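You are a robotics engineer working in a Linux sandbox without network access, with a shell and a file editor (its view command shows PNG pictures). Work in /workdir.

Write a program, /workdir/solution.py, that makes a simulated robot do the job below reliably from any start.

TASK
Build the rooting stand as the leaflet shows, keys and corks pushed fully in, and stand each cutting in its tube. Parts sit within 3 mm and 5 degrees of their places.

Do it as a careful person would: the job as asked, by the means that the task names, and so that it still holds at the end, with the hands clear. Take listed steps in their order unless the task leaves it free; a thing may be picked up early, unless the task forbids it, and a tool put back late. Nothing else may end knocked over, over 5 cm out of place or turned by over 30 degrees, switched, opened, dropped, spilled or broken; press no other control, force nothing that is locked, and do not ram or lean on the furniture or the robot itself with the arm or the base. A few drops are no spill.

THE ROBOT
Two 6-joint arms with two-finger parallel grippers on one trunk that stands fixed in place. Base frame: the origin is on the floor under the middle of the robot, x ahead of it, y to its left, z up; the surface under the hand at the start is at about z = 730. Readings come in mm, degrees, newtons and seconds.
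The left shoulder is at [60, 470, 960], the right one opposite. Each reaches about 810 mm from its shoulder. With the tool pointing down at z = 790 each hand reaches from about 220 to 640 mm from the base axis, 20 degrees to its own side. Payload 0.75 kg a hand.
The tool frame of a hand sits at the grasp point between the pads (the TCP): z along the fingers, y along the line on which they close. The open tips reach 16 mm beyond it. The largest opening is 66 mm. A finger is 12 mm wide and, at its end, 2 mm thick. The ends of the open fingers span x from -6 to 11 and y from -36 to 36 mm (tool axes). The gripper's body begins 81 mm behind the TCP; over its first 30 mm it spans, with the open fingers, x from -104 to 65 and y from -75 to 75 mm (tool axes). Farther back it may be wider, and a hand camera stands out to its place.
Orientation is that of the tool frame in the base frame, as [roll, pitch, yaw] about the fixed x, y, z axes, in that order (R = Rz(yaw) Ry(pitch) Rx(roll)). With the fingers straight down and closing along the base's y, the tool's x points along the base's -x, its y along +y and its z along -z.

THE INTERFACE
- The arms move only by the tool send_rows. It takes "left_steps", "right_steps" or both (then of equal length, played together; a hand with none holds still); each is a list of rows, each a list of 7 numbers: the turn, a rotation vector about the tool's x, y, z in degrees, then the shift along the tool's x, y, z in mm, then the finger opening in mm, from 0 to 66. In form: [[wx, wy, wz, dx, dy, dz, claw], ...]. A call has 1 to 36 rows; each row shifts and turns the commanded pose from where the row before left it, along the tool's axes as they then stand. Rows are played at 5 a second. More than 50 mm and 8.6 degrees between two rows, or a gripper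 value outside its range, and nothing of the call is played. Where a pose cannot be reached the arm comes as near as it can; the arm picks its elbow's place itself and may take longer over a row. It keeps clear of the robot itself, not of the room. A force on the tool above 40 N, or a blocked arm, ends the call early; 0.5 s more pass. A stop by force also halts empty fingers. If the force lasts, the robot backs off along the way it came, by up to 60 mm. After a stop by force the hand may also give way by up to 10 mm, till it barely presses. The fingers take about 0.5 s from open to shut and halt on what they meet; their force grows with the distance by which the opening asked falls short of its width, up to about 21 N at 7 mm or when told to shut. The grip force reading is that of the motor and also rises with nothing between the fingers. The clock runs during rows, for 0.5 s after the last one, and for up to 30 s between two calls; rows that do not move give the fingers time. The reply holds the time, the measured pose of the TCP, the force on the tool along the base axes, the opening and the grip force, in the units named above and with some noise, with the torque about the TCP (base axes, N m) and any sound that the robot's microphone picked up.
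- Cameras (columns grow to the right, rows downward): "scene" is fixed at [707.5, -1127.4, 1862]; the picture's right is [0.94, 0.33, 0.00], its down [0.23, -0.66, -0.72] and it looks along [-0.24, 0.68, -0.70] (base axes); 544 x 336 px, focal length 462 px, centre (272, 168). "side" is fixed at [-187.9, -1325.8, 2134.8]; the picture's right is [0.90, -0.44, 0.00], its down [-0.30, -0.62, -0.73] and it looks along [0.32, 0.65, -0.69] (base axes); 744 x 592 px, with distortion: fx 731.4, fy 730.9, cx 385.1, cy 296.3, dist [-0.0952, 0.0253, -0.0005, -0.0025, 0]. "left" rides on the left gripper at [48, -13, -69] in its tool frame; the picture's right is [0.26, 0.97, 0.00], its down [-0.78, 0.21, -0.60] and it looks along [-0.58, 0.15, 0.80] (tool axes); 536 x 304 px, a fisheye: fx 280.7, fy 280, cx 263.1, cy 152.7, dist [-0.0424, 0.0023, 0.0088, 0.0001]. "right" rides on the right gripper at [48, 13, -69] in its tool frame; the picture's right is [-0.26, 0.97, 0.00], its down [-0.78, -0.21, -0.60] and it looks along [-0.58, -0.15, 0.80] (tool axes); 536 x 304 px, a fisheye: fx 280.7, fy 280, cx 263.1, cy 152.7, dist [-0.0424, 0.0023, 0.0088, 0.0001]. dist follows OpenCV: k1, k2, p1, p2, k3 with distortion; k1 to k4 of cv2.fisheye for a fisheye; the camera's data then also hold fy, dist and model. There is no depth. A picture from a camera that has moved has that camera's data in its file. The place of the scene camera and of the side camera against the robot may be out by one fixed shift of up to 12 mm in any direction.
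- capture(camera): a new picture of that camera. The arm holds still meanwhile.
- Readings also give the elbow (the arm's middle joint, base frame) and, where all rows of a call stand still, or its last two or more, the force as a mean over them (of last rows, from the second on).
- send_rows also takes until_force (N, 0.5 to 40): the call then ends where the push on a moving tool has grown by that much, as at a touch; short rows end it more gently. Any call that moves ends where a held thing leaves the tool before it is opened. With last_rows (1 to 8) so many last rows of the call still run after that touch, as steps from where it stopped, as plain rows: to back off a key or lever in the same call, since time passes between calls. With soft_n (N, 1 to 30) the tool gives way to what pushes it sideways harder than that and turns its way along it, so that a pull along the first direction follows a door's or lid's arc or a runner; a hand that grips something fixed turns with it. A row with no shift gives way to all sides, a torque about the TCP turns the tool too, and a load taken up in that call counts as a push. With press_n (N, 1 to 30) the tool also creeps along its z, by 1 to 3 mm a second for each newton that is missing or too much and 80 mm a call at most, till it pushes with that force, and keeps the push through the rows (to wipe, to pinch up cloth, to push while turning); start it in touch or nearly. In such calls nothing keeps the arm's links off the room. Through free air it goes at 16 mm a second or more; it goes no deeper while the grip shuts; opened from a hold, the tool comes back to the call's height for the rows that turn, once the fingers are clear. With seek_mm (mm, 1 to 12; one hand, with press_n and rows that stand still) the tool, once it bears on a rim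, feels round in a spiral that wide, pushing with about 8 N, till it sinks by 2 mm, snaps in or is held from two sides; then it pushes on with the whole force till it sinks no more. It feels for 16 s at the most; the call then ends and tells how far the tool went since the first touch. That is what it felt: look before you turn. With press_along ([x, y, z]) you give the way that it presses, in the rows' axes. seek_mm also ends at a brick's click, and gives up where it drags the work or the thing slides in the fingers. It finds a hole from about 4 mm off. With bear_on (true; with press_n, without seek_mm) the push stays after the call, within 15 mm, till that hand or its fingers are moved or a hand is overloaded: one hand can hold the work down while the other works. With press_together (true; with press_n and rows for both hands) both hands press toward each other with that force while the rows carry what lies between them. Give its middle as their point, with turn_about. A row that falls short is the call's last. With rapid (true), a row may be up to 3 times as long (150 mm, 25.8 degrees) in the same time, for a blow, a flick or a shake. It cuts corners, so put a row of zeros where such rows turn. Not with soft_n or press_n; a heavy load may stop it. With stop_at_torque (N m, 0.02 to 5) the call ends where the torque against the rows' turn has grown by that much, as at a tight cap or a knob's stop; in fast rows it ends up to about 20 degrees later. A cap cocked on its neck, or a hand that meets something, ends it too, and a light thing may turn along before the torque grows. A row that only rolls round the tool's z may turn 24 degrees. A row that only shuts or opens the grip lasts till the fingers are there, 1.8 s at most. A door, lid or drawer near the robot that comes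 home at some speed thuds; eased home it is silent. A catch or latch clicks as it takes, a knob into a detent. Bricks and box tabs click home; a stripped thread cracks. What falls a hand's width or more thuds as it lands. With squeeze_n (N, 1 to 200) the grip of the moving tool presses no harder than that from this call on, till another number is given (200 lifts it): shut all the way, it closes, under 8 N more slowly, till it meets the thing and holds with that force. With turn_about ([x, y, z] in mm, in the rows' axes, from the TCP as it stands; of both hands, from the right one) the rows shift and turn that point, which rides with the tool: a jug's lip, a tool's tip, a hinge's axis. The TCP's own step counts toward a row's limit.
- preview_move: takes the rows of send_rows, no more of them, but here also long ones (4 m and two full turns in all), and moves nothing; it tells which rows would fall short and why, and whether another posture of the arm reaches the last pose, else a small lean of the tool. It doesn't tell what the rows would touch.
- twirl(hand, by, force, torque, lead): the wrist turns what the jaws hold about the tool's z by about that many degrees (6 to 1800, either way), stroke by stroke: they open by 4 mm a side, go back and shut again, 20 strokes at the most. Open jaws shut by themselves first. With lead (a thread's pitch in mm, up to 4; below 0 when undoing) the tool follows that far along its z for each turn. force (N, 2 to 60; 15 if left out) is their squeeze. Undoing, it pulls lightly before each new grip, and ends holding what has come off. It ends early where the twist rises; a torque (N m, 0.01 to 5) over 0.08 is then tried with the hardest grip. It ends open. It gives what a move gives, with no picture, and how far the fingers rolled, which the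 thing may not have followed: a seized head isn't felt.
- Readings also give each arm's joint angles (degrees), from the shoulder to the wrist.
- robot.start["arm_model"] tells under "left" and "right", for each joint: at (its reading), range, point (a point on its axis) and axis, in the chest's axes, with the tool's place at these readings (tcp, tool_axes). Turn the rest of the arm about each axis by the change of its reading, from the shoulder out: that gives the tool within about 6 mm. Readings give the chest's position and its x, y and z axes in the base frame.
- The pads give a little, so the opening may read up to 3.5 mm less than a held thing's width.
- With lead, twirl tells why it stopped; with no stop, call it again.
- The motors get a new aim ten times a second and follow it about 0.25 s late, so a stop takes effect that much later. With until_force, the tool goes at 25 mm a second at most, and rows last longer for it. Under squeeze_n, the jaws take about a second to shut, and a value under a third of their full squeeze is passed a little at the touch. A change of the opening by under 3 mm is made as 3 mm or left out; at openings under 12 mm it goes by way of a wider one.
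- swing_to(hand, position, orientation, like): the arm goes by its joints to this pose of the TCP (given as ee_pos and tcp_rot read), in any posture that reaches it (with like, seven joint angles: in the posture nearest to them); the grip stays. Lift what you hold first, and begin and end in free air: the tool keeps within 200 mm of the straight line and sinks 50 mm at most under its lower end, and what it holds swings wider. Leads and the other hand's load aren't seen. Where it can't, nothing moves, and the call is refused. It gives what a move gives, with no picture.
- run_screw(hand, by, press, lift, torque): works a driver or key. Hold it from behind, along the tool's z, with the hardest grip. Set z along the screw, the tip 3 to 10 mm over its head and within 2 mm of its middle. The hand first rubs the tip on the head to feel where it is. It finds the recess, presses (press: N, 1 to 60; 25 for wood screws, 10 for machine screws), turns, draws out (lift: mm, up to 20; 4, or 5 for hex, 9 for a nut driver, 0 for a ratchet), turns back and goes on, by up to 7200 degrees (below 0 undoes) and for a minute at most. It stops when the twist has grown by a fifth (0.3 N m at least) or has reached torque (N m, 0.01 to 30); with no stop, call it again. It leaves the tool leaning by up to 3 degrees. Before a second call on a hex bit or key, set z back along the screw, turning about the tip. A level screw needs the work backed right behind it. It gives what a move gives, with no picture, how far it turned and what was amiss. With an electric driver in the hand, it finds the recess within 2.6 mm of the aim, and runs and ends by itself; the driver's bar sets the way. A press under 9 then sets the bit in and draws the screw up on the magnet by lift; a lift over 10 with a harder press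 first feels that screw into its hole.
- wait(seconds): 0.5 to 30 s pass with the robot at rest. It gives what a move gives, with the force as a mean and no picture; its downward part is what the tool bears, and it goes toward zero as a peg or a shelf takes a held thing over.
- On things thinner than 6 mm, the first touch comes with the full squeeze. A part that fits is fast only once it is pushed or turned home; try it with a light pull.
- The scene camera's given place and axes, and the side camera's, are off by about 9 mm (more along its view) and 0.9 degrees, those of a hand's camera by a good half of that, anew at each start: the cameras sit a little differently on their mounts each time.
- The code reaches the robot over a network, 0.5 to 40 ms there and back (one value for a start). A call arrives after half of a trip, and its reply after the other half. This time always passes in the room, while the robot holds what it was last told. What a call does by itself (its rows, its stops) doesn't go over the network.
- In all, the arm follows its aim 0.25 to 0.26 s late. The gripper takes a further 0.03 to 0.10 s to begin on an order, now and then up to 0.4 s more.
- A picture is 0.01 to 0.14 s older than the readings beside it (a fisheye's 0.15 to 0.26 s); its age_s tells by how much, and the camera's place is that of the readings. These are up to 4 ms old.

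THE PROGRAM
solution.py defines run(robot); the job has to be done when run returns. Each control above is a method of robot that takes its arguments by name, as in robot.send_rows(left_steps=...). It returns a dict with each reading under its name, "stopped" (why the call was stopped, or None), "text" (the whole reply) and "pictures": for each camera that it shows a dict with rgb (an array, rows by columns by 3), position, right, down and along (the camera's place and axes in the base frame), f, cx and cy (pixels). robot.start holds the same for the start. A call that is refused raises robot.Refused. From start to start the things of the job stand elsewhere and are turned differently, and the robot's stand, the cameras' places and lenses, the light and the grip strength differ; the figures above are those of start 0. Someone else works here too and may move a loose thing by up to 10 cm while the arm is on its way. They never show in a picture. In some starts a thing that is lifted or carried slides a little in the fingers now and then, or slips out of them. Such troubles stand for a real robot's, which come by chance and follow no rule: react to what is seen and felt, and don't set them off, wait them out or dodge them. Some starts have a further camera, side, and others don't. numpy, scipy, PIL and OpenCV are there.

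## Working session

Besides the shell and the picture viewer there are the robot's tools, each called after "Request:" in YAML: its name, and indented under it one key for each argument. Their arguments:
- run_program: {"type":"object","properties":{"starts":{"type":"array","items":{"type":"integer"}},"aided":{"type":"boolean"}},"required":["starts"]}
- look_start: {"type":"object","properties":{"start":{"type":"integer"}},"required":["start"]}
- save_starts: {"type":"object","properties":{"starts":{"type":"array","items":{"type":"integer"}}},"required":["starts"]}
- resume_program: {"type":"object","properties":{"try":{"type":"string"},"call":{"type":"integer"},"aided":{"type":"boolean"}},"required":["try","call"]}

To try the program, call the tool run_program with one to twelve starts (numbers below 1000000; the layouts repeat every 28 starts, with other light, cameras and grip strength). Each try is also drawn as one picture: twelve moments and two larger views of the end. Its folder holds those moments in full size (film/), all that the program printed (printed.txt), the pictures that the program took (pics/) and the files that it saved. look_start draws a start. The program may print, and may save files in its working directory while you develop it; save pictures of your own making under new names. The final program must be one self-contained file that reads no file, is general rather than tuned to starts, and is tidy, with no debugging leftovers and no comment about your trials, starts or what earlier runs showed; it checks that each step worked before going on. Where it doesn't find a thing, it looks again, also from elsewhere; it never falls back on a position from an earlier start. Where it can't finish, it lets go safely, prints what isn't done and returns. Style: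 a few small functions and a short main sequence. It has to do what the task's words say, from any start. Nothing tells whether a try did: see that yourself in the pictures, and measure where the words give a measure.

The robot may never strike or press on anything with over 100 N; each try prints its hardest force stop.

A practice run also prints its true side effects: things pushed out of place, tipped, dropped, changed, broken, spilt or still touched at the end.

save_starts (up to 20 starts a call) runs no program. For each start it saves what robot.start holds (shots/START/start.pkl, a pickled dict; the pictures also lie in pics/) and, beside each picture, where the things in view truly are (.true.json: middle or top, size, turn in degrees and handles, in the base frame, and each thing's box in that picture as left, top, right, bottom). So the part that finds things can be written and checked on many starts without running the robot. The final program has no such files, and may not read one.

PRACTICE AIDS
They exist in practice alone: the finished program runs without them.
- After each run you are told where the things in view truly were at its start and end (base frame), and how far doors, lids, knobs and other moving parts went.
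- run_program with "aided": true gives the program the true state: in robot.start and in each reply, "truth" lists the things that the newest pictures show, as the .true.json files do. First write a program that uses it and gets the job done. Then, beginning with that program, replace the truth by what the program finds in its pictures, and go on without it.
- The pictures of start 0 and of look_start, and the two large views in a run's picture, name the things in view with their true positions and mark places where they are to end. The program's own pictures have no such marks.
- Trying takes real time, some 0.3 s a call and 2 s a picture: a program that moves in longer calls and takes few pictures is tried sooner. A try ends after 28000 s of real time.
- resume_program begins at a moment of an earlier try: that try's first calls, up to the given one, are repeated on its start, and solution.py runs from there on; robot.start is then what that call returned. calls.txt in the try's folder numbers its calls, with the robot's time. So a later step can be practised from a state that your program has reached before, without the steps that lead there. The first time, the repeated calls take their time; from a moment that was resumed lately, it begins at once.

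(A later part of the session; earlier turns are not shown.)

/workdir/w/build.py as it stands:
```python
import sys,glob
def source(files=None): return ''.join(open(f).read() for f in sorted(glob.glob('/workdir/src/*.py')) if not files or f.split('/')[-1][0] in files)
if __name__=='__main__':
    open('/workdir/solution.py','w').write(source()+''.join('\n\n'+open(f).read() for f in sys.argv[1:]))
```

```bash
cd /workdir; cat src/g_job.py
```

```text
# ---------------------------------------------------------------- the job

SURVEY = np.radians([
    [15, 5, 95, 15, 45, -150], [20, 25, 70, -15, 80, -135], [30, 35, 45, 0, 95, -135], [55, 10, 95, -30, 55, -150],
    [45, 15, 80, -30, 70, -60], [25, 15, 80, 15, 75, 15], [10, -15, 115, 15, 95, 15], [60, 40, 40, 0, 115, 30],
    [40, 5, 95, 0, 65, 60], [60, 40, 50, -15, 55, 135], [40, 45, 35, 15, 85, 105], [5, 15, 90, 30, 50, 135]])
PARK = np.radians([-20, -15, 100, 0, 85, 0])
MIRROR = {"left": np.array([-1, 1, 1, -1, 1, -1]), "right": 1}

# A part's place in the base's frame and the way back out of it. It goes in by stages, each from where along that way
# it may catch to where it is safely past that, and may be let go at loose.
Step = namedtuple("Step", "kind place way stages loose")
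ENDS = [turn(z=a) for a in (0, np.pi)]
UPRIGHT_STEPS = [Step(UPRIGHT, shift(x, 0, 6.6), UP, [(13.4, 0)], 0) for x in MORTISES[::-1]]
RAIL_STEPS = [Step(WIDE_RAIL, shift(z=42.8), UP, [(64.6, 57), (32.8, 25), (22, 0)], 0),
              Step(NARROW_RAIL, shift(z=75.8), UP, [(31.6, 24), (21, 0)], 0)]
KEY_STEPS = [Step(KEY, end @ shift(-95.2, 0, 86.8), -end[:3, 0], [(28.1, 18)], 13) for end in ENDS]
TUBE_STEPS = [Step(TUBE, shift(x, 0, 6), UP, [(79.8, 67)], 2) for x in SOCKETS[::-1]]
CORK_STEPS = [Step(CORK, shift(x, 0, 96), UP, [(10, 3)], 1.5) for x in SOCKETS[::-1]]
CUTTING_STEPS = [Step(kind, shift(x, 0, 8.5) @ turn(z=60 * DEG), UP, [(108.5, 92)], 15) for kind, x in zip(CUTTINGS, SOCKETS[::-1])]
FRAME_STEPS = UPRIGHT_STEPS + RAIL_STEPS
STEPS = FRAME_STEPS + KEY_STEPS + TUBE_STEPS + CORK_STEPS + CUTTING_STEPS


class Job:
    """The two arms and all that is known about the things on the table."""

    def __init__(self, robot):
        self.parts, self.sounds, self.variation, self.troubled = [PLATFORM], [], 0, False
        self.arms = [Arm(robot, side, self.sounds) for side in SHOULDERS]
        self.arms[0].partner, self.arms[1].partner = self.arms[::-1]

    def others(self, part):
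        return [p for p in self.parts if p is not part]

    def with_fitted(self, part):
        return [part, *(p for p in self.parts if p.holder is part)]

    def loose(self, *kinds):
        return [p for p in self.parts if p.kind in kinds and not p.holder]

    def held(self):
        return [p for p in self.parts if p.holder in self.arms]

    def off_place(self, part, step, anchor):
        """How far a part lies out along the way into its place, and how far beside that way."""
        off = apply(inv(anchor.pose), part.middle) - apply(step.place, part.kind.middle)
        return off @ step.way, norm(np.cross(off, step.way))

    def step_near(self, part, before):
        """The step whose way in the part lies on, at most so far before it begins."""
        for step in STEPS:
            out, aside = self.off_place(part, step, self.base)
            if step.kind is part.kind and -10 < out < step.stages[0][0] + before and aside < 15:
                return step

    def feel_hold(self):
        """Makes sure that nothing has left the fingers. What has may have dropped into its place, or has to be found."""
        for part in self.held():
            if part.holder.width < part.width / 2:
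                self.release(part, min(part.width + 12, 66))
                if step := self.step_near(part, 0):
                    part.put(self.base.pose @ step.place, self.base)
                else:
                    self.look_for(part)
                raise Failed(f"the {part.kind.name} has slipped out of the fingers")

    def travel(self, arm, joints):
        """Takes an arm to these joint angles, if there is a clear way; tells whether it has got there."""
        for _ in range(2):
            arm.renew_aim()
            path = route(arm, joints, self.parts)
            played = path is not None and arm.follow(path)
            self.feel_hold()
            arrived = arm.miss(tool_pose(arm.side, joints)) < 15
            if arrived or not played:
                break
        return arrived

    def park(self, arm):
        """Takes an arm out of the way, if need be after the other one or after raising the hand."""
        def home(which):
            joints = PARK * MIRROR[which.side]
            return abs(which.joints - joints).max() < 5 * DEG or self.travel(which, joints)

        if not (home(arm) or home(arm.partner) and home(arm) or arm.line(shift(z=60) @ arm.pose) and home(arm)):
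            raise Failed("the arm has no clear way back")

    def go(self, arm, target):
        self.park(arm.partner)
        if joint_room(arm.side, target) < -3 or not self.travel(arm, joints_for(arm.side, target)):
            raise Failed("the arm has no clear way")

    def look_from(self, arm, postures):
        return [arm.look() for joints in postures if self.travel(arm, joints)]

    def look_at(self, place, distance):
        arm = self.arms[int(place[1] < 70)]
        self.park(arm.partner)
        arm.grip(66)
        return self.look_from(arm, viewpoints(arm, place, place, distance, 3, self.parts)) or [arm.look()]

    def watch(self, arm, place, anchor, count):
        """Pictures of a place and what lies around it by the other hand, from so many new sides, and then by this one."""
        watcher, beside = arm.partner, place + 70 * unit(anchor.middle - place)
        watcher.grip(66)
        views = self.look_from(watcher, viewpoints(watcher, place, beside, 220, count, self.parts, .5))
        return [*(views or [watcher.look()]), arm.look()]

    def look_around(self):
        """Pictures of the whole table from both hands, each time from a little elsewhere."""
        views = []
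        for arm in self.arms:
            self.park(arm.partner)
            arm.grip(66)
            views += self.look_from(arm, SURVEY * MIRROR[arm.side] + RANDOM.uniform(-1, 1, SURVEY.shape) * self.variation)
        self.variation = 5 * DEG
        return views

    def survey(self):
        """Looks over the table with both hands, and finds everything on it."""
        views = self.look_around()
        parts = calibrate(self.arms, views)
        self.base, left, right = parts[0], parts[3].middle[1], parts[4].middle[1]
        self.edge, self.lane, self.lane_width = table_edge(views), (left + right) / 2, left - right - 220
        parts += search(UPRIGHT, views, parts[:3], (300, 700, left - 130, left), 2)
        for kind, area in ((LEAFLET, (620, 850, -300, 200)), (TRAY, (300, 700, -650, -300))):
            parts += search(kind, views, parts, area, sure=False)
        parts += [Part(GAP, shift(self.edge, 0, TABLE)), Part(CLUTTER, parts[3].pose)]
        for kind, count in (*((kind, 1) for kind in CUTTINGS), (KEY, 2), (CORK, 3), (TUBE, 3)):
            across = (left - 260, left + 115) if kind is KEY else (right - 160, left - 100)
            parts += search(kind, views, parts, (self.edge, 780, *across), count)
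        self.parts += parts
        for part in self.loose(*CUTTINGS):
            part.give = 10

    def locate(self, part):
        """Looks closely at a loose part, and farther around if it has been moved; gives the close views."""
        kind, others, close = part.kind, self.others(part), 130 + part.kind.size / 2
        for distance, reach in ((close, 35), (340, 140), (close, 35)):
            x, y, _ = part.middle
            views = self.look_at(part.middle, distance)
            masks = {v: v.unexplained([] if kind in CUTTINGS else others, kind.glass) for v in views}
            found = [refit(kind, part.pose, masks, others), *search(kind, views, others, (x - reach, x + reach, y - reach, y + reach))]
            best = max(found, key=lambda p: (p.seen, p.score))
            if best.seen:
                if norm(best.middle - part.middle) > 10:
                    part.misses = []
                part.right_way *= best.pose[:3, 2] @ part.pose[:3, 2]
                part.put(best.pose)
                if distance == close:
                    if kind is TUBE:
                        self.find_mouth(part, views)
                    return views
        if part is not self.base:
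            self.parts.remove(part)
        raise Failed(f"the {kind.name} isn't to be seen")

    def find_mouth(self, tube, views):
        """Sets a tube's pose the right way round, and how sure that is. One that was found standing or leaning has its mouth up."""
        ends, upright = (tube.pose, tube.pose @ END_FOR_END), tube.pose[2, 2]
        if tube.origin is None:
            tube.right_way = np.interp(upright, (-.5, -.1, .1, .5), (-2, 0, 0, 2))
        for i in range(5 if abs(upright) < .5 else 0):
            tube.right_way += sum(closed_look(ends[0], view) - closed_look(ends[1], view) for view in views)
            if abs(tube.right_way) > .25 or i == 4:
                break
            views = self.look_at(ends[i % 2][:3, 3], 115)
        tube.put(ends[int(tube.right_way < 0)])
        tube.right_way = abs(tube.right_way)

    def look_all_over(self, kind):
        """Looks over the whole table for a part that is missing."""
        found = search(kind, self.look_around(), self.parts, (self.edge, 780, -600, 480))
        self.parts += found
        return found

    def look_for(self, part):
        """Looks for a part that has got away, nearby and then all over. If it lies nowhere, it may be in the stand."""
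        kind, step = part.kind, self.step_near(part, 25)
        kind.allow_falls()
        part.put(resting(kind, pose(part.pose[:3, :3])[None], part.middle)[0])
        part.right_way = min(part.right_way, .3)
        with suppress(Failed):
            self.locate(part)
        if part not in self.parts and not self.look_all_over(kind) and step:
            self.parts.append(Part(kind, self.base.pose @ step.place, self.base))

    def way_off(self, arm, tool):
        """The shift that draws the open fingers off from this pose with the most room."""
        ends = retreats(tool)
        room = np.minimum(hand_room(arm.side, ends, np.full(2, arm.opening), self.parts), (4, 3.9))
        return (ends[room.argmax()] - tool)[:3, 3]

    def leave(self, arm, opening):
        arm.grip(opening)
        arm.line(shift(*self.way_off(arm, arm.pose)) @ arm.pose)

    def take(self, part, move, views):
        """Pinches a part, with two looks at it on the way in."""
        if not move.comfort:
            raise Failed(f"the {part.kind.name} can't be reached")
        arm = move.arm
        arm.grip(move.opening)
        back = self.way_off(arm, move.start @ move.grasp)
        part.misses.append(move.start @ move.grasp)
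        self.go(arm, shift(*back) @ move.start @ move.grasp)
        part.put(move.start, mm=2, degrees=part.kind.tilts(move.start) * 3 + .3)
        for share, tolerance, tries in ((.5, 3, 2), (0, 1.5, 4)):
            views = [*views, arm.look()]
            adjust(views, [part], [part.slack, *(v.hand_slack for v in views[:-1])], self.parts)
            part.match = adjust(views[-1:], [part], [part.slack], self.parts, (1,))
            there = part.match > .48 - .08 * len(part.misses) - .1 * (part.kind is UPRIGHT)
            if not there or arm.settle(shift(*back * share) @ part.pose @ move.grasp, tolerance, tries) > 5 + 6 * share:
                self.leave(arm, move.opening)
                raise Failed(f"the {part.kind.name} has been moved, or something is in the fingers' way")
        along_pads = (inv(arm.pose) @ part.pose @ move.grasp)[:3, 3] * [1, 0, 1]
        arm.grip(0)
        if abs(arm.width + 1 - move.width) > 3:
            self.leave(arm, move.opening)
            part.kind.allow_falls()
            raise Failed(f"the {part.kind.name} isn't between the fingers")
        part.put(arm.pose @ shift(*along_pads) @ inv(move.grasp), arm)
        part.width, part.origin, part.misses, part.give = arm.width, part.pose, [], 0
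        self.sounds.clear()

    def release(self, part, opening, holder=None):
        arm = part.holder
        part.put(part.pose, holder, .5, .5)
        self.leave(arm, opening)

    def track_anchor(self, anchor, views):
        """Finds the stand or a mat as it lies to the hand in the last of these views."""
        for view in views[:-1]:
            view.hand_slack.keep(1.5, .2)
        track(self.with_fitted(level(anchor, 0)), views, self.parts, anchor.pose, (8, 8, 3), (2.5, 2.5, 1), (.3, .3, 1.5), .62)
        for view in views:
            view.hand_slack.keep(0, 0)

    def sight(self, part, anchor, count):
        """Finds the held part and what it goes into; the free hand looks from so many new sides, or more if need be."""
        arm = part.holder
        for sides in (count, 2, 2):
            self.feel_hold()
            views = self.watch(arm, part.pose[:3, 3], anchor, sides)
            self.track_anchor(anchor, views)
            if anchor.match > .6:
                break
        track([part], views, self.parts, arm.pose @ PAD @ turn(x=np.pi / 2), (7, 7, 10), (2, 2, 1), (1.5, 1.5, 4), .7)
        return views

    def insert(self, part, anchor, step):
        """Brings the held part before its place and eases it in; where it catches, looks and tries again."""
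        arm, depth, sideways = part.holder, step.stages[0][0], int(step.way[2] < .5)
        ends = np.outer(MORTISES, (part.kind in RAILS, 0, 0))

        def tool(out, aside=(0, 0, 0)):
            return anchor.pose @ shift(*step.way * out + aside) @ step.place @ inv(part.pose) @ arm.pose

        def offset(points=(0, 0, 0)):
            return apply(inv(anchor.pose) @ part.pose - step.place, points)

        def left():
            return offset() @ step.way

        def astray():
            return norm(np.cross(offset(), step.way)) > 5 or anchor.match < .55

        def back_off(out):
            arm.line(shift(*anchor.pose[:3, :3] @ step.way * (out - left())) @ arm.pose)
            self.feel_hold()

        def wiggle(out):
            across = np.cross(step.way, (0, 1, 0))
            ring = [tool(out, np.cos(a) * across * 1.2 + (0, 2.2 * np.sin(a), 0)) for a in np.arange(1, 11) * np.pi / 4]
            arm.follow(joints_for(arm.side, np.array([*ring, tool(out)])), touching=True)
            self.feel_hold()

        def ease(entry, until):
            stalls = 0
            while left() > until + .5 and stalls < 2 + sideways:
                before, urge = left(), 2.5 * stalls * sideways
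                goal = max(before - (4 if before > entry - 12 else 6), until - 1.5)
                arm.line(tool(goal - urge), touching=True)
                self.feel_hold()
                if before - left() < .3 * (before - goal):
                    if left() < until + 2:
                        break
                    wiggle(left() - 2 - urge)
                    stalls = stalls + 1 if before - left() < 2 else 0

        self.go(arm, tool(depth + 12, 7 * sideways * UP))
        self.sight(part, anchor, 2)
        ahead = step.stages
        for attempt in range(4 + 2 * len(step.stages)):
            entry, past = ahead[0]
            if (past or astray()) and left() < entry + 5:
                back_off(entry + 5)
            elif left() > depth + 6:
                arm.line(tool(left() + 3, 6 * sideways * UP))
                arm.line(tool(depth + 5, 3 * sideways * UP))
            arm.settle(tool(min(left(), entry) + 3), 1, 4)
            ease(entry, past)
            self.sight(part, anchor, attempt % 2 * 2)
            ahead = [stage for stage in step.stages if max(offset(ends) @ step.way) > stage[1] + 4 or astray()]
            if not ahead:
                return ease(entry, step.loose if past else left())
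        back_off(depth + 12)
        raise Failed(f"the {part.kind.name} won't go in")

    def lift(self, part):
        """Lifts the held part until it is clear."""
        heights = np.arange(45, 130, 20)
        room = part_room(part.kind, np.array([shift(z=z) @ part.pose for z in heights]), self.others(part))
        part.holder.line(shift(z=heights[np.argmax(room > 2)]) @ part.holder.pose)
        self.feel_hold()

    def set_down(self, part, place):
        """Lowers the held part to a place on the table, on a mat or in a rack."""
        mat = min(self.loose(LEFT_MAT, RIGHT_MAT), key=lambda p: norm(p.middle - place[:3, 3]))
        racked = part_room(part.kind, shift(6, 6, 6) @ place[None], [mat])[0] < 0
        self.insert(part, mat, Step(part.kind, inv(mat.pose) @ place, UP, [(34, 0) if racked else (9, 6)], 0))

    def work_at(self, poses, opening, ranks=(1,)):
        """Takes the fingertips of the arm that finds it easiest to a little before the easiest of these poses; gives both."""
        poses = poses.reshape(-1, 4, 4) @ shift(-4.5, 0, -13)
        ease = np.array([comfort(arm.side, poses, np.full(len(poses), opening), [], self.parts) for arm in self.arms])
        if not ease.any():
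            raise Failed("there is no room for the hand")
        i, j = np.unravel_index((ease * np.repeat(ranks, len(poses) // len(ranks))).argmax(), ease.shape)
        arm, on_base = self.arms[i], inv(self.base.pose) @ poses[j]
        arm.grip(opening)
        self.go(arm, poses[j] @ shift(z=-25))
        self.track_anchor(self.base, [arm.look()])
        return arm, self.base.pose @ on_base

    def work_over(self, step, height, opening):
        """Brings the fingertips down to just over this height above a step's place; gives the arm and its pose at that height."""
        leans = spin(1, np.pi + np.radians([0, -12, 12, -24, 24]))
        arm, target = self.work_at(self.base.pose @ step.place @ shift(z=height) @ circle(24)[:, None] @ leans, opening)
        arm.settle(shift(z=2) @ target, 1.2)
        return arm, target

    def squeeze_key(self, step, out):
        """Gently pinches the key's head and the upright together; if the fingers meet the key's tip, again and higher up."""
        tilts = self.base.pose @ step.place @ shift(6.2, 0, 13.5) @ spin(1, np.radians([0, -8, -20]))
        pinches = tilts @ shift(-14.2 - max(out - 15, 0)) @ turn(z=np.pi / 2)
        leans = np.array([shift(z=4 * abs(np.sin(a))) @ turn(y=np.pi + a) for a in np.radians(range(-75, 76, 15))])
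        arm, target = self.work_at(pinches[:, None, None] @ leans[:, None] @ circle(2), min(2 * out + 40, 66), (1, .7, .5))
        arm.settle(target @ shift(z=-10), 2)
        for higher, force in ((0, 12), (2, 200)):
            arm.settle(shift(z=higher) @ target, 1.2, 3)
            arm.grip(0, 5)
            arm.send([arm.aim] * 4, squeeze_n=force)
            pinched = arm.width
            arm.grip(pinched + 12, 12)
            if pinched < 30:
                break
        self.leave(arm, arm.opening)
        return arm

    def press_cork(self, step, out):
        """Presses the cork down with the fingertips on its rim."""
        arm, target = self.work_over(step, 23 + max(out, 0), 17)
        arm.line(shift(z=-4) @ target, touching=True)
        arm.send([arm.aim] * 10, press_n=25, press_along=(-UP @ arm.pose[:3, :3]).tolist())
        arm.line(shift(z=35) @ arm.pose, touching=True)
        arm.renew_aim()
        return arm

    def feel_mouth(self, tube, step):
        """Dips the shut fingertips into a tube in the stand. If it is closed at the top, it is taken out to be turned."""
        if tube.pose[2, 2] > 0:
            arm, target = self.work_over(step, 101, 0)
            arm.line(shift(z=-10) @ target, 4, touching=True)
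            depth = (target - arm.pose)[2, 3]
            arm.line(shift(z=35) @ arm.pose)
            tube.right_way = 2 if depth > 5 else .2
        if tube.right_way < 1:
            tube.put(self.base.pose @ step.place @ END_FOR_END)
            self.set_aside(tube, self.aside(tube, self.putting(step, self.base.pose)), [])
            raise Failed("the tube was the wrong way up")

    def check(self, part, step, arm):
        """How far a part has yet to go into its place. Where it seems not to be there, it is looked at again."""
        expected = inv(self.base.pose) @ part.pose
        farthest, widest = step.loose + (14 if part.kind is KEY else 8), 14 if part.kind in CUTTINGS else 4
        for beside in (arm, None, None):
            part.put(self.base.pose @ expected, self.base)
            views = self.watch(beside, part.middle, self.base, 1) if beside else self.look_at(part.middle, 190)
            self.track_anchor(self.base, views)
            place = self.base.pose @ step.place
            track([part], views, self.parts, place @ turn(x=np.pi / 2 * step.way[2]), 1 + 9 * abs(step.way[[0, 2, 1]]), 2, 3, .68)
            part.put(part.pose, self.base, .5, .5)
            out, aside = self.off_place(part, step, self.base)
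            if shows(part, place, views) and -10 < out < farthest and aside < widest:
                return out
        part.put(self.base.pose @ step.place)
        self.look_for(part)
        raise Failed(f"the {part.kind.name} isn't in its place")

    def seat(self, part, step, arm):
        """Makes sure that a part is in its place, a key fully in and a cork snapped home; gives the pushes that it took."""
        for pushes in range(5):
            out = self.check(part, step, arm)
            if part.kind is KEY and out > 1.7 + .2 * pushes:
                arm = self.squeeze_key(step, out)
            elif part.kind is CORK and self.sounds.count("snap") <= self.sounds.count("pop") and (pushes < 3 or out > 2):
                arm = self.press_cork(step, out)
            else:
                if part.kind is TUBE and part.right_way < .5:
                    self.feel_mouth(part, step)
                return pushes
            part.put(self.base.pose @ step.place, self.base)
        raise Failed(f"the {part.kind.name} won't go fully in")

    def aside(self, part, putting, keep_free=()):
        """The best move that takes a part to where it is out of the way and easier to take on to its place."""
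        others = self.others(part)
        return stopover(self.arms, part, putting, free_spots(part.kind, [*others, *keep_free], self.edge), others)

    def set_aside(self, part, move, views):
        self.take(part, move, views)
        self.lift(part)
        self.set_down(part, move.end)
        self.release(part, move.opening)

    def putting(self, step, base):
        """How comfortably each grasp lets a part go in the stand. A key is best watched from behind."""
        way = base[:3, :3] @ step.way * (step.stages[0][0] + 12 - step.loose)
        place = base @ shift(*step.way * step.loose) @ step.place
        putting, *askew = (reachings(self.arms, Part(step.kind, place @ turn(z=a * DEG)), self.parts, (way, way + 10 * UP))
                           for a in ((0, -20, 20) if step.kind in CUTTINGS else (0,)))
        for arm, other in itertools.product(self.arms, askew):
            (values, ends), (more, more_ends) = putting[arm], other[arm]
            better = more / 4 > values
            values[better], ends[better] = more[better] / 4, more_ends[better]
        if step.kind is KEY:
            for values, _ in putting.values():
                values[[grasp.tool[0, 0] > -.5 for grasp in grasps(KEY)]] /= 2
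        return putting

    def base_way(self):
        """Poses that lead the base, turning midway between the mats, to where both arms can work on it."""
        start = self.base.pose
        place = shift(max(345, self.edge + 100), np.clip(20, self.lane - 32, self.lane + 32), TABLE) @ turn(z=30 * DEG)
        stations = np.r_[[start], glide(start, min(place @ BASE.symmetries, key=lambda M: norm(rotvec(inv(start) @ M))), 30)]
        leeway = np.maximum(self.lane_width / 2 - apply(stations, BASE.solid.corners)[..., 1].max(1) + stations[:, 1, 3], 0)
        beyond = stations[:, 1, 3] - np.clip(stations[:, 1, 3], self.lane - leeway, self.lane + leeway)
        stations[:, 1, 3] -= beyond - np.linspace(beyond[0], beyond[-1], 31)
        return stations

    def move_base(self):
        """Draws the base to where it is built on, after clearing its way."""
        base, swept = self.base, [Part(BASE, M) for M in self.base_way()[::3]]
        for part in self.loose(KEY, TUBE, CORK):
            outline = apply(part.pose, np.concatenate(part.kind.solid.frames))
            if BASE.solid.distance(apply(inv(self.base_way()), outline)).min() < 10:
                views, step = self.locate(part), next(s for s in STEPS if s.kind is part.kind)
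                self.set_aside(part, self.aside(part, self.putting(step, swept[-1].pose), swept), views)
        views = self.locate(base)
        move = drag(self.arms, self.base_way()[::6], self.others(base))
        self.take(base, move, views)
        way = self.base_way()
        move.arm.follow(joints_for(move.arm.side, shift(z=2) @ way[1:] @ move.grasp))
        self.feel_hold()
        move.arm.line(way[-1] @ move.grasp)
        self.release(base, move.opening)
        self.locate(base)
        if base.pose[0, 0] < 0:
            base.put(base.pose @ turn(z=np.pi))
        if norm(base.middle - apply(way[-1], BASE.middle)) > 20 or base.pose[1, 0] < .3:
            raise Failed("the base hasn't come along")

    def fetch(self, step):
        """Picks up a part for this step, by way of other places if it lies awkwardly; gives it and the move."""
        kind, putting = step.kind, self.putting(step, self.base.pose)

        def direct(part):
            return best_move(grasps(kind), reachings(self.arms, part, self.others(part)), putting)

        if not (self.loose(kind) or self.look_all_over(kind)):
            raise Failed(f"no {kind.name} is to be found")
        part = max(self.loose(kind), key=lambda p: direct(p).comfort)
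        for haste in np.array([1, 3, 9, 27, 1000]) * (10 if kind in CUTTINGS else 1):
            views, move = self.locate(part), direct(part)
            if move.comfort * haste > .1 or move.comfort * haste > (aside := self.aside(part, putting)).comfort:
                self.take(part, move, views)
                self.lift(part)
                return part, move
            self.set_aside(part, aside, views)
        raise Failed(f"the {kind.name} can't be taken so that it goes in")

    def fit(self, step):
        """Brings a part to its place in the stand, unless one is there, and sees that it sits well.

        A rail that has given trouble may have upset the uprights, so these are looked at before it is tried again.
        """
        for upright in UPRIGHT_STEPS if self.troubled and step.kind in RAILS else ():
            self.fit(upright)
        if self.base.match < .6:
            self.track_anchor(self.base, self.look_at(self.base.middle, 260))
        part, arm = next((p for p in self.parts if p.kind is step.kind and self.step_near(p, 0) is step), None), None
        if part is None:
            part, move = self.fetch(step)
            arm, place = move.arm, shift(*-step.way * step.loose) @ inv(self.base.pose) @ move.end
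            self.insert(part, self.base, step._replace(place=place))
            self.release(part, move.opening, self.base)
            if step.kind is not KEY:
                part.put(self.base.pose @ place, self.base)
        return self.seat(part, step, arm)

    def go_over_keys(self):
        """The keys sit loosely, and a jolt may shake one out, so they are gone over till both have stayed in."""
        for i, step in enumerate(3 * KEY_STEPS):
            if not self.attempt(self.fit, step) and i:
                break

    def put_back(self):
        """Puts whatever a hand holds down where it was taken from."""
        for part in self.held():
            with suppress(Failed):
                self.lift(part)
                self.set_down(part, part.origin)
            if part.holder:
                self.release(part, min(part.width + 12, 66))

    def attempt(self, action, *arguments):
        """Does one step of the job, and begins it again where it fails."""
        for tries_left in range(5, -1, -1):
            self.troubled = tries_left < 5
            try:
                return action(*arguments)
            except Failed as trouble:
                print(f"Trouble: {trouble}.")
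                self.put_back()
                if not tries_left:
                    raise


def run(robot):
    job, done = Job(robot), 0
    try:
        job.attempt(job.survey)
        job.attempt(job.move_base)
        for steps in (FRAME_STEPS + KEY_STEPS, TUBE_STEPS + CORK_STEPS, CUTTING_STEPS):
            for step in steps:
                job.attempt(job.fit, step)
                done += 1
            job.go_over_keys()
        print("The stand is built, and each cutting stands in its tube.")
    except (Failed, robot.Refused):
        job.put_back()
        print("Not done:", *(f"{step.kind.name}," for step in STEPS[done:]), "the last check of the keys.")
    for arm in job.arms:
        with suppress(Failed):
            job.park(arm)
```

```bash
cd /workdir; sed -n 360,400p runs/025_start146/log.txt | cut -c1-260; for s in 120 127 142 144 145 146 151 153 160 163 164 166; do echo "== $s"; cat runs/025_start$s/printed.txt | grep -i "trouble\|not done\|built" | cut -c1-200; done
```

```text
[377]   grip 40.5 40.3 
[377]   grip 40.5 40.3 
[378]   line [ 1.  -2.1  1.6 -0.   0.   0. ] F [ 0.5 -2.1 -5.8]  
[378] squeezed left [ 0.  0. -1.] 
[378]   grip 66 65.9 
[379]   go right [ 37.  32.  77.  45.  82. -79.] err [-2.6  3.  -1.4] 
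[381] checked 1.0 [-96.   -0.4  86.6] z[-0.9  0.1] h1.1 m0.75 base 0.75 TRUE  key[96. -1. 97.]t0 
[381] ck 7
[381] ==== stage 7 cpu 109
[382]   go right [-20. -15. 100.   0.  85.   0.] err [-2.   0.4  1.7] 
[383]   grip 66 65.9 
[384]   go left [-52.  25. 114.   8.  70. -50.] err [-1.7  3.7 -0.3] 
[386]   go left [-15.  31. 115. -27.  74. -51.] err [ 0.7 -1.4  1. ] 
[388]   go left [-10.   8. 146. -46.  43.  51.] err [ 0.1 -2.1  0.1] 
[389] search key ['(249,308,8)t90h130 1.24/0.58']
[389] located key (249,308,8)t90h130 TRUE d[-5.  1.  1.]t90
[389] plan 0.0050 ('left', '(355,310,15)t90h160')
[390]   grip 36.5 35.9 
[391]   go left [-35.  13. 138. -17.  34. -61.] err [ 1.5 -0.8 -2.5] 
[393]   line [-1.3  1.4 -1.8  0.1  0.4  0.2] F [ 1.1 -0.9  4.4]  
[394]   line [ 2.9 -1.9  2.  -0.3 -0.4 -0.2] F [ 0.3  0.6 -6.4]  
[396]   line [3.5 0.8 9.5 0.2 0.4 0.7] F [-1.5  0.2  8.4] STOP stopped in row 3 (left hand): the force on the tool passed its limit at 48 N (the readings are from after the stop); the commanded pose is now the measured one
[396]   grip 36.5 36.3 stopped in row 3 (left hand): the force on the tool passed its limit at 48 N (the readings are from after the stop); the commanded pose is now the measured one
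[397]   line [ 1.2 -0.5  0.9 -0.1 -0.6 -0.2] F [-0.5 -0.8 -7.5]  
[397] FAIL the key has been moved, or something is in the fingers' way
[398]   grip 66 65.9 
[399]   renew True [ 0.7  0.7  0.5  0.3 -0.1  0.7] 
[400]   go left [-21.  20. 125. -23.  60. -87.] err [-1.6  0.3 -2.1] 
[402]   go left [-49.  13. 128.   6.  53. -76.] err [0.1 0.6 0.6] 
[404]   go left [  2.  20. 141. -52.  55.  10.] err [-3.9  0.1 -1.3] 
[405] search key ['(249,308,9)t90h131 1.23/0.57']
[405] located key (249,308,9)t90h131 TRUE d[-5.  2.  2.]t90
[405] plan 0.0005 ('left', '(342,294,15)t90h-59')
[406]   grip 36.5 35.9 
[407]   go left [-35.  12. 139. -18.  33. -61.] err [ 2.  -1.8  1.5] 
[409]   line [-3.2  2.9 -4.9  0.7  0.4 -0.1] F [-0.5  0.4  2.7]  
[410]   line [ 2.6 -1.7  1.4 -0.2 -0.5 -0.1] F [-0.3  0.3 -6.6]  
[412]   line [-2.   0.9 -0.7  0.1  0.4 -0. ] F [ 1.5  0.1 13.8]  
[413]   line [ 2.8 -2.   2.3 -0.3 -0.4  0.2] F [ 0.6 -0.1 -5.8]  
[414]   line [-0.6  0.9 -0.4  0.2  0.  -0.2] F [ 2.2 -1.9  6.2]  
[415]   grip 0 15.2 
== 120
== 127
Trouble: the wide rail has slipped out of the fingers.
Trouble: the tube has slipped out of the fingers.
Trouble: the red cutting has been moved, or something is in the fingers' way.
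== 142
Trouble: the tube has been moved, or something is in the fingers' way.
Trouble: the tube has been moved, or something is in the fingers' way.
Trouble: the red cutting has been moved, or something is in the fingers' way.
== 144
Trouble: the base has been moved, or something is in the fingers' way.
== 145
Trouble: the tube has slipped out of the fingers.
== 146
Trouble: the key has been moved, or something is in the fingers' way.
Trouble: the tube has been moved, or something is in the fingers' way.
Trouble: the tube has been moved, or something is in the fingers' way.
Trouble: the green cutting has been moved, or something is in the fingers' way.
== 151
== 153
Trouble: injected.
== 160
Trouble: the cork has been moved, or something is in the fingers' way.
Trouble: the green cutting has been moved, or something is in the fingers' way.
== 163
Trouble: injected.
== 164
Trouble: the key has been moved, or something is in the fingers' way.
Trouble: the tube has been moved, or something is in the fingers' way.
== 166
```

```bash
cd /workdir; cat src/d_arm.py; cat src/e_find.py
```

```text
# ---------------------------------------------------------------- arms

SHOULDERS = {"left": (60.3, 469.7, 959.8), "right": (60.3, -469.7, 959.8)}
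LINKS = ((0, 0, 0), (0, 0, 0), (59.5, 0, 300), (0, 0, 299.7), (0, 0, 0), (0, 0, 199.6))
AXES = (2, 1, 1, 2, 1, 2)
JOINT_LOW = np.radians([-120, -60, 17, -130, 12, -170])
JOINT_HIGH = np.radians([120, 70, 165, 130, 124, 170])
JOINT_PLAY = np.radians([.16, .9, .48, .15, .22, .17])

HAND_BULK = Kind("hand", "", Solid([np.r_[box(-1, 10, -16, 16, 13, 13), box(-27, 29, -42, 42, -78, -60)],
                                    box(-104, 70, -75, 75, -135, -78), box(-50, 50, -50, 50, -250, -135)], step=50))
FOREARM = Kind("forearm", "", Solid([box(-45, 45, -45, 45, -40, 330)], step=50))


def tool_pose(side, joints, count=6):
    """The tool's pose, or that of the link after so many joints."""
    M = shift(*SHOULDERS[side])
    for i, (link, axis) in enumerate(zip(LINKS[:count], AXES)):
        M = M @ shift(*link) @ spin(axis, joints[..., i])
    return M


def joints_for(side, M):
    """Joint angles for tool poses; a pose out of reach gives a straight elbow."""
    x, y, z = np.moveaxis(M[..., :3, 3] - LINKS[5][2] * M[..., :3, 2] - SHOULDERS[side], -1, 0)
    upper, fore, crook = norm(LINKS[2]), LINKS[3][2], np.arctan2(LINKS[2][0], LINKS[2][2])
    bend = np.arccos(np.clip((x * x + y * y + z * z - upper ** 2 - fore ** 2) / (2 * upper * fore), -1, 1))
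    waist = np.arctan2(y, x)
    lean = np.arctan2(np.hypot(x, y), z) - np.arctan2(fore * np.sin(bend), upper + fore * np.cos(bend))
    W = spin(1, -lean - bend) @ spin(2, -waist) @ M
    return np.stack([waist, lean - crook, bend + crook, np.arctan2(W[..., 1, 2], W[..., 0, 2]),
                     np.arccos(np.clip(W[..., 2, 2], -1, 1)), np.arctan2(W[..., 2, 1], -W[..., 2, 0])], -1)


def sag(joints):
    """How far the arm's weight draws each joint from its aim."""
    upper, fore, hand = np.sin([joints[..., 1] + .2, joints[..., 1:3].sum(-1), joints[..., [1, 2, 4]].sum(-1)])
    return np.stack([0 * hand, .85 * upper + .55 * fore + .15 * hand, .25 * fore + .07 * hand, 0 * hand, .4 * hand, 0 * hand], -1) * DEG


def camera_pose(picture):
    axes = np.c_[picture["right"], picture["down"], picture["along"]]
    return pose(Rotation.from_matrix(axes).as_matrix(), picture["position"])


class Arm:
    """One arm. Its poses are true ones: the joints' readings plus offsets that the pictures give."""

    def __init__(self, robot, side, sounds):
        self.robot, self.side, self.sounds, self.partner = robot, side, sounds, self
        self.offsets = [Slack(0, np.eye(3)[axis] * d) for axis, d in zip(AXES, (.5, .5, .5, 2, 2, 3))]
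        self.mount = [inv(self.read_pose(robot.start)) @ camera_pose(robot.start["pictures"][side]), Slack(5, .4)]
        self.take(robot.start)
        self.aim, self.aim_known, self.opening = self.reading - sag(self.reading), True, 66

    def read_pose(self, reply):
        rotation = Rotation.from_euler("xyz", reply[f"{self.side}_tcp_rot"], degrees=True)
        return pose(rotation.as_matrix(), reply[f"{self.side}_ee_pos"])

    def take(self, reply):
        self.reading = joints_for(self.side, self.read_pose(reply))
        self.force, self.posture = np.array(reply[f"{self.side}_contact_force"]), list(reply[f"{self.side}_joint angles"])
        self.width, self.partner.width = (reply[f"{arm.side}_gripper_width"] for arm in (self, self.partner))
        self.sounds += (reply.get("heard") or "").replace(",", " ").split()

    @property
    def joints(self):
        return self.reading + [s.x.sum() for s in self.offsets]

    @property
    def pose(self):
        return tool_pose(self.side, self.joints)

    @property
    def chain(self):
        links = [(shift(*link) @ spin(axis, q), s) for link, axis, q, s in zip(LINKS, AXES, self.reading, self.offsets)]
        return [shift(*SHOULDERS[self.side]), *itertools.chain(*links)]

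    @property
    def body(self):
        return [Part(HAND_BULK, self.pose), Part(FOREARM, tool_pose(self.side, self.joints, 3))]

    def look(self):
        picture = self.robot.capture(camera=self.side)["pictures"][self.side]
        self.reading = joints_for(self.side, camera_pose(picture) @ inv(self.mount[0]))
        return View(picture, self)

    def send(self, aims, **options):
        """Plays a row for each of these aims of the joints; tells whether all were played."""
        aims = sweep(self.side, [self.aim, *aims], 46, 8)
        for start in range(0, len(aims), 36):
            poses = tool_pose(self.side, np.array([self.aim, *aims[start:start + 36]]))
            rows = [np.r_[rotvec(D) / DEG, D[:3, 3], self.opening].tolist() for D in inv(poses[:-1]) @ poses[1:]]
            reply = self.robot.send_rows(**{f"{self.side}_steps": rows}, **options)
            self.take(reply)
            self.aim = aims[start:start + 36][-1]
            if reply["stopped"] or "out of reach" in reply["text"] or "press_n" in options:
                self.aim, self.aim_known = self.reading - sag(self.reading), False
                return False
        return True

    def follow(self, path, touching=False, **options):
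        """Goes through joint angles, leading each joint by the play of its friction."""
        path = np.array([self.joints, *path])
        earlier = path[np.maximum(np.arange(1, len(path)) - 2, 0)]
        lead = JOINT_PLAY * np.clip((path[1:] - earlier) / (.12 * DEG), -1, 1)
        aims = path[1:] + self.reading - self.joints - sag(path[1:]) + lead
        done = self.send([*aims, aims[-1]], **options)
        if done and not touching and norm(self.force) < 22:
            self.correct_aim(lead[-1])
        return done

    def correct_aim(self, lead):
        """The robot doesn't tell its aim, so it is reckoned from where the joints come to rest in free air."""
        off, moved = self.reading - sag(self.reading) + lead - self.aim, abs(lead) / JOINT_PLAY
        usual = .4 * DEG + JOINT_PLAY * (1.5 - .5 * moved)
        self.aim = self.aim + np.clip(.4 * moved * off, off - usual, off + usual)

    def renew_aim(self):
        """Gives the robot the aim outright, if a press or a stop has left it unknown."""
        if not self.aim_known:
            M = tool_pose(self.side, self.aim)
            angles = Rotation.from_matrix(M[:3, :3]).as_euler("xyz", degrees=True)
            with suppress(self.robot.Refused):
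                self.take(self.robot.swing_to(hand=self.side, position=M[:3, 3].tolist(), orientation=angles.tolist(), like=self.posture))
                self.aim_known = True

    def line(self, target, step=10, **options):
        """Goes straight to a pose of the tool."""
        D = inv(self.pose) @ target
        count = int(max(norm(D[:3, 3]) / step, norm(rotvec(D)) / (4 * DEG))) + 1
        return self.follow(joints_for(self.side, glide(self.pose, target, count)), **options)

    def miss(self, target):
        """How far the fingertips and what lies around them are from a pose."""
        return norm(apply(self.pose - target, box(-40, 40, 0, 0, 0, 50)), axis=1).max()

    def settle(self, target, tolerance, tries=5):
        """Goes to a pose, again and again till it is this near or clearly held up; gives what is missing."""
        for i in range(tries):
            if not self.line(target) or not tolerance < self.miss(target) < (7 if i else 15):
                break
        return self.miss(target)

    def grip(self, opening, force=200):
        if opening != self.opening:
            self.opening = float(opening)
            self.send([self.aim] * 4, squeeze_n=force)


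def sweep(side, corners, mm=34, degrees=6.8):
    """Joint angles in small steps along straight lines in joint space."""
    path = []
    for a, b in zip(corners, corners[1:]):
        M = tool_pose(side, np.linspace(a, b, 11))
        D = inv(M[:-1]) @ M[1:]
        pace = max(norm(D[:, :3, 3], axis=1).max() / mm, Rotation.from_matrix(D[:, :3, :3]).magnitude().max() / DEG / degrees)
        path += list(np.linspace(a, b, int(max(10 * pace, abs(b - a).max() / DEG / degrees)) + 2)[1:])


# ---------------------------------------------------------------- finding things

RANDOM = np.random.default_rng(0)


def likeness(kind, poses, masks, blur=0):
    """For each pose, how much more of the kind's colour lies inside its outline than around it.

    With a blur, it also counts how well the outline runs along the pictures' edges.
    """
    hull, sums, along = kind.hull, np.zeros((3, 2, len(poses))), 0
    fraction = np.arange(len(hull.P)) * .618 % 1
    for view, mask in masks.items():
        a, b = hull.facing(apply(inv(poses), [view.eye])[:, 0])
        rim = np.flatnonzero(a * b < 0)
        which, edge = np.divmod(rim, len(hull.P))
        outward = unit(abs(b.flat[rim])[:, None] * hull.N1[edge] + abs(a.flat[rim])[:, None] * hull.N2[edge])
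        P, t = hull.P[edge], fraction[edge, None]
        points = [P + (hull.piece_middle[edge] - P) * (.05 + .7 * t * t), P + outward * (1 + 9 * t * t), P, P + hull.D[edge]]
        pixels = view.project(np.einsum("nij,knj->kni", poses[which, :3, :3], points[:4 if blur else 2]) + poses[which, :3, 3])
        if blur:
            along += np.bincount(which, view.runs_along(*pixels[2:], blur), len(poses))
        seen = sample(mask, pixels[:2]) * min(1, 250 / norm(poses[:, :3, 3].mean(0) - view.eye))
        for i, values in enumerate((seen * sample(view.shade(kind.colour), pixels[:2]) / 255, seen, 0 * seen + 1)):
            sums[i] += [np.bincount(which, v, len(poses)) for v in values]
    inside, around = sums[0] / (sums[1] + .08 * sums[2] + 1)
    return inside - around + 2.5 * along / (sums[2, 0] + 1)


def resting(kind, turns, middles):
    """Poses with these turns and middles, lifted or lowered to lie on the table or a little above it."""
    poses = turns.copy()
    poses[:, :3, 3] = middles - apply(turns, [kind.middle])[:, 0]
    foot = apply(poses, kind.solid.corners)[..., 2].min(1)
    poses[:, 2, 3] += np.clip(foot, *np.add(TABLE, kind.perch)) - foot
    return poses


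def blobs(kind, views, masks, area, count):
    """The places where all views show a patch of the kind's colour."""
    x, y = np.meshgrid(np.arange(*area[:2], 4.), np.arange(*area[2:], 4.))
    width = np.median(kind.extent) / 4
    heights = resting(kind, kind.rests, np.zeros(3))[:, 2] @ [*kind.middle, 1]
    found = []
    for z in np.unique((heights // 6) * 6 + 3 + np.ptp(kind.perch) // 2):
        pixels = [v.project(np.dstack([x, y, z + 0 * x])) for v in views]
        seen = np.array([sample(m, p) for m, p in zip(masks.values(), pixels)], float)
        share = sum(sample(v.shade(kind.colour), p) * s for v, p, s in zip(views, pixels, seen))
        share /= seen.sum(0) + .08 * len(views)
        patch = cv2.GaussianBlur(share, (0, 0), width / 4) - cv2.GaussianBlur(share, (0, 0), width)
        peaks = patch >= cv2.dilate(patch, np.ones((7, 7)))
        found += zip(patch[peaks], x[peaks], y[peaks], itertools.repeat(z))
    places = []
    for _, *place in sorted(found, reverse=True):
        if len(places) < count and all(norm(np.subtract(place, p)) > 25 for p in places):
            places.append(np.array(place))
    return places


def scatter(kind, poses, step, count):
    """The poses, each with random neighbours that are off by about this share of the kind's size."""
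    poses = poses.repeat(count, 0)
    steps = RANDOM.normal(size=(len(poses), 6)) * step * (np.arange(len(poses)) % count > 0)[:, None]
    turns = np.tile(np.eye(4), (len(poses), 1, 1))
    turns[:, :3, :3] = Rotation.from_rotvec(steps[:, 3:] * kind.tilts(poses) * 1.5).as_matrix() @ poses[:, :3, :3]
    middles = kind.middle + steps[:, None, :3] * (kind.extent + kind.size / 5)
    return resting(kind, turns, apply(poses, middles)[:, 0])


def climb(kind, turns, place, masks, steps, by_edges=False):
    """The likeliest pose near these turns and this place, by ever smaller random steps, with its likeness."""
    poses = scatter(kind, resting(kind, turns, place), 1.5 * steps[0], 1 + int(1200 * steps[0]) // len(turns))
    for step in steps:
        blur = by_edges * (5 if step > .04 else 3)
        best = np.argsort(-likeness(kind, poses, masks, blur))[:2 + int(step * 50)]
        poses = scatter(kind, poses[best], step, 12)
    scores = likeness(kind, poses, masks, blur)
    return scores.max(), poses[scores.argmax()]


def best_views(views, place, count=8):
    """The nearest views that show this place."""
    around = place + box(-20, 20, -20, 20, -5, 15)
    return sorted(views, key=lambda v: norm(v.eye - place) / (sample(v.free, v.project(around)).mean() + .01))[:count]


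def search(kind, views, known, area, count=1, sure=True):
    """Parts of this kind in the area that no known part accounts for, the likeliest first."""
    masks = {v: v.unexplained([] if kind in CUTTINGS else known, kind.glass) for v in views}
    guesses = []
    for place in blobs(kind, views, masks, area, 3 * count + 3):
        near = {v: masks[v] for v in best_views(views, place)}
        turns = (kind.headings[:, None] @ kind.rests).reshape(-1, 4, 4)
        guesses.append((*climb(kind, turns, place, near, (.1, .08, .06, .04)), near))
    found = []
    for score, M, near in sorted(guesses, key=lambda g: -g[0]):
        middle = apply(M, kind.middle)
        if len(found) < count and score > .1 and not any(p.covers(middle) for p in found):
            starts = [headings @ rest for rest in kind.rests for headings in np.array_split(kind.headings, 2)]
            poses = [climb(kind, turns, middle, near, np.geomspace(.08, .015, 7), sure)[1] for turns in starts]
            part = max((refit(kind, M, near, known) for M in poses), key=lambda p: p.score if sure else p.match + p.likeness)
            if (part.seen or not sure) and not any(p.covers(part.middle) for p in found):
                found.append(part)
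    return found


def refit(kind, M, masks, known):
    """The part whose edges fit best near this pose, with a score for how well the pictures bear it out."""
    part = Part(kind, M)
    part.put(M, mm=4, degrees=kind.tilts(M) * 8 + (2 if kind in CUTTINGS else .05))
    part.match = adjust(list(masks), [part], [part.slack], known, np.geomspace(3, 1, 9))
    part.likeness = likeness(kind, part.pose[None], masks)[0]
    edges = {v: seen_edges(v, part, [part, *known]) for v in masks}
    along = sum(len(P) * alignment(v, P, D, part.pose[None], 1.5)[0] for v, (P, D) in edges.items() if len(P))
    part.score = 1.3 * along / (10 + sum(len(P) for P, _ in edges.values())) + (part.match + part.likeness) / 2
    return part


def alignment(view, points, directions, poses, blur):
    """For each pose, how well these edges run along those of the picture."""
    pixels, next_pixels = (view.project(apply(poses, P)) for P in (points, points + .2 * directions))
    return view.runs_along(pixels, next_pixels, blur).sum(1) / (sample(view.free, pixels).sum(1) + .3 * len(points) + 1e-9)


def slips(group, views, frame, spread, others):
    """Some moves in the plane of the frame's x and y after which these parts' edges lie well in the pictures."""
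    outlines = {}
    for view in views:
        edges = [(inv(frame) @ part.pose, *seen_edges(view, part, others)) for part in group]
        P = np.concatenate([apply(M, P) for M, P, _ in edges])
        D = np.concatenate([D @ M[:3, :3].T for M, _, D in edges])
        if len(P) > 10:
            outlines[view] = P[::1 + len(P) // 150], D[::1 + len(P) // 150]
    for share in (.3, .6, 1, 2) if outlines else ():
        best = np.zeros((1, 3))
        for step, blur, count in ((share, 5, 700), (.25, 3, 30), (.12, 3, 30), (.06, 1.5, 30)):
            best = (best[:8, None] + RANDOM.normal(size=(count, 3)) * step).reshape(-1, 3)
            moves = spin(2, best[:, 2] * spread[2] * DEG)
            moves[:, :2, 3] = best[:, :2] * spread[:2]
            scores = np.mean([alignment(v, *outline, frame @ moves, blur) for v, outline in outlines.items()], 0)
            order = np.argsort(.008 * (best ** 2).sum(1) - scores)
            best = best[order]
        yield frame @ moves[order[0]] @ inv(frame), .01 + .008 * (best[0] ** 2).sum()


def track(group, views, others, frame, spread, mm, degrees, enough):
    """Fits the group's first part anew, with what it carries. Unless it matches well enough, it may have slipped."""
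    part, before, fits = group[0], group[0].pose, []
    slacks = [*(p.slack for p in group[1:]), *(v.hand_slack for v in views[:-1])]

    def restore(M, values):
        part.put(M, part.holder)
        for slack, x in zip(slacks, values):
            slack.x = x
        for view in views:
            view.update()

    values = [s.x for s in slacks]
    for move, doubt in itertools.chain([(np.eye(4), 0)], slips(group, views, frame, spread, others)):
        part.put(move @ before, part.holder, mm, degrees, move @ frame)
        match = adjust(views, group, [part.slack, *slacks], others, np.geomspace(4, 1, 9))
        fits.append((match - doubt, part.pose, [s.x for s in slacks]))
        restore(before, values)
        if match > enough:
            break
    part.match, *best = max(fits, key=lambda fit: fit[0])
    restore(*best)


def shows(part, place, views):
    """Whether the pictures show that a part is there in the stand, and not just edges like its own."""
    masks = {v: v.free for v in views}
    if part.kind in CUTTINGS:
        stem = Kind("stem", part.kind.colour, BARE_STEM, hull=BARE_STEM)
        return likeness(stem, place @ np.array([shift(x - 4, y - 4) for x, y in np.ndindex(9, 9)]), masks).max() > .15
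    if part.kind is CORK:
        return likeness(CORK, part.pose[None], masks)[0] > .12
    return part.match > (.65 if part.kind is KEY else .6)


def closed_look(end, view):
    """How much this end of a tube looks closed: seen from the side, a thin dark line runs across the glass there."""
    eye = apply(inv(end), view.eye)
    y, z = np.meshgrid(np.linspace(-7, 7, 9), np.arange(-4, 7, .5))
    points = np.dstack([np.sign(eye[2]) * np.sqrt(144 - y * y), y, z])
    pixels = view.project(apply(end @ turn(z=np.arctan2(eye[1], eye[0])), points))
    steps = np.median(np.diff(np.log(sample(view.rgb, pixels) + 10), axis=0), 1)
    steps -= np.median(steps, 0)
    line = np.mean(abs(steps).sum(0) - abs(steps.sum(0)))
    return np.clip(line - .1, -.15, .15) * np.interp(unit(eye)[2], (-.5, -.25, .3, .6), (0, 1, 1, 0)) * sample(view.free, pixels).min()


def learn_colours(arm, views):
    """Finds the table's tone in the arm's camera: the commonest of the greenest pixels."""
    tones = np.concatenate([v.tones()[v.free > 0][::20] for v in views])
    greenness = -tones[:, :2].sum(1)
    arm.table_tone = np.median(tones[abs(greenness - np.percentile(greenness, 90)) < .06], 0)


def fit_fingers(arm, views):
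    """Finds where the camera sits on the hand from the fingers in its pictures."""
    fingers = [Part(Kind("finger", "black", Solid([tip])), arm.pose, arm) for tip in finger_pieces(views[0].opening)[:2]]
    adjust(views, fingers, arm.mount[1:], reaches=np.geomspace(25, 3, 12), roughly=True)
    adjust(views, fingers, arm.mount[1:], reaches=np.geomspace(3, 1, 6))
    arm.mount[1].keep(.3, .4)
    for view in views:
        view.mask_fingers()


def level(part, height, mm=6, degrees=3):
    """Takes the part as standing level at this height over the table."""
    M = part.pose
    flat = pose((0, 0, np.arctan2(M[1, 0], M[0, 0])), (*M[:2, 3], TABLE + height))
    part.put(flat, mm=(mm, mm, .2), degrees=(.02, .02, degrees))
    return part


def table_edge(views):
    """The x at which the table begins."""
    x, y = np.meshgrid(np.arange(180., 360), np.arange(-400., 450, 10))
    pixels = [v.project(np.dstack([x, y, TABLE + 0 * x])) for v in views]
    votes = sum(sample(v.free, p) * (sample(np.maximum(v.shade("table"), v.shade("grey")), p) - 128.) for v, p in zip(views, pixels))
    return np.percentile(x[0, np.cumsum(votes, 1).argmin(1)], 30)


def calibrate(arms, views):
    """Finds the joints' offsets and the cameras' places from the large flat things, and gives those things."""
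    def likeliest(kind, known, area):
        found = search(kind, views, known, area, sure=False)
        if not found:
            raise Failed(f"the {kind.name} isn't to be seen")
        return found[0]

    for arm in arms:
        own = [v for v in views if v.arm is arm]
        learn_colours(arm, own)
        fit_fingers(arm, own)
    slacks = [s for arm in arms for s in (*arm.offsets, arm.mount[1])]
    parts = [level(likeliest(BASE, [], (280, 680, -160, 260)), 0, 15, 6)]
    adjust(views, parts, slacks + [parts[0].slack], reaches=np.geomspace(20, 3, 15), roughly=True)
    adjust(views, parts, slacks + [parts[0].slack], reaches=np.geomspace(4, 1.5, 9))
    y = parts[0].middle[1]
    for kind, height, area in ((WIDE_RAIL, 8, (300, 680, y + 60, 560)), (NARROW_RAIL, 8, (300, 680, y + 60, 560)),
                               (LEFT_MAT, 0, (300, 680, y + 60, 560)), (RIGHT_MAT, 0, (300, 680, -440, y - 60))):
        parts.append(level(likeliest(kind, parts, area), height))
    slacks += [p.slack for p in parts]
    adjust(views, parts, slacks, reaches=np.geomspace(10, 3, 6), roughly=True)
    adjust(views, parts, slacks, reaches=np.geomspace(4, 1.5, 9))
    adjust(views, parts, slacks + [v.hand_slack for v in views], reaches=(1.5, 1, 1, 1, 1, 1))
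    if min(adjust(views, [part], [part.slack], parts, (1,)) for part in parts) < .55:
        raise Failed("the pictures of the table don't fit together")
    return parts
```

```bash
cd /workdir; python3 w/build.py; cp solution.py w/solution_026.py; wc solution.py; grep -n "open(\|pickle\|cfg\|truth" solution.py; python3 -c "import solution; print('ok')"
```

```text
 1745 11583 89965 solution.py
ok
```

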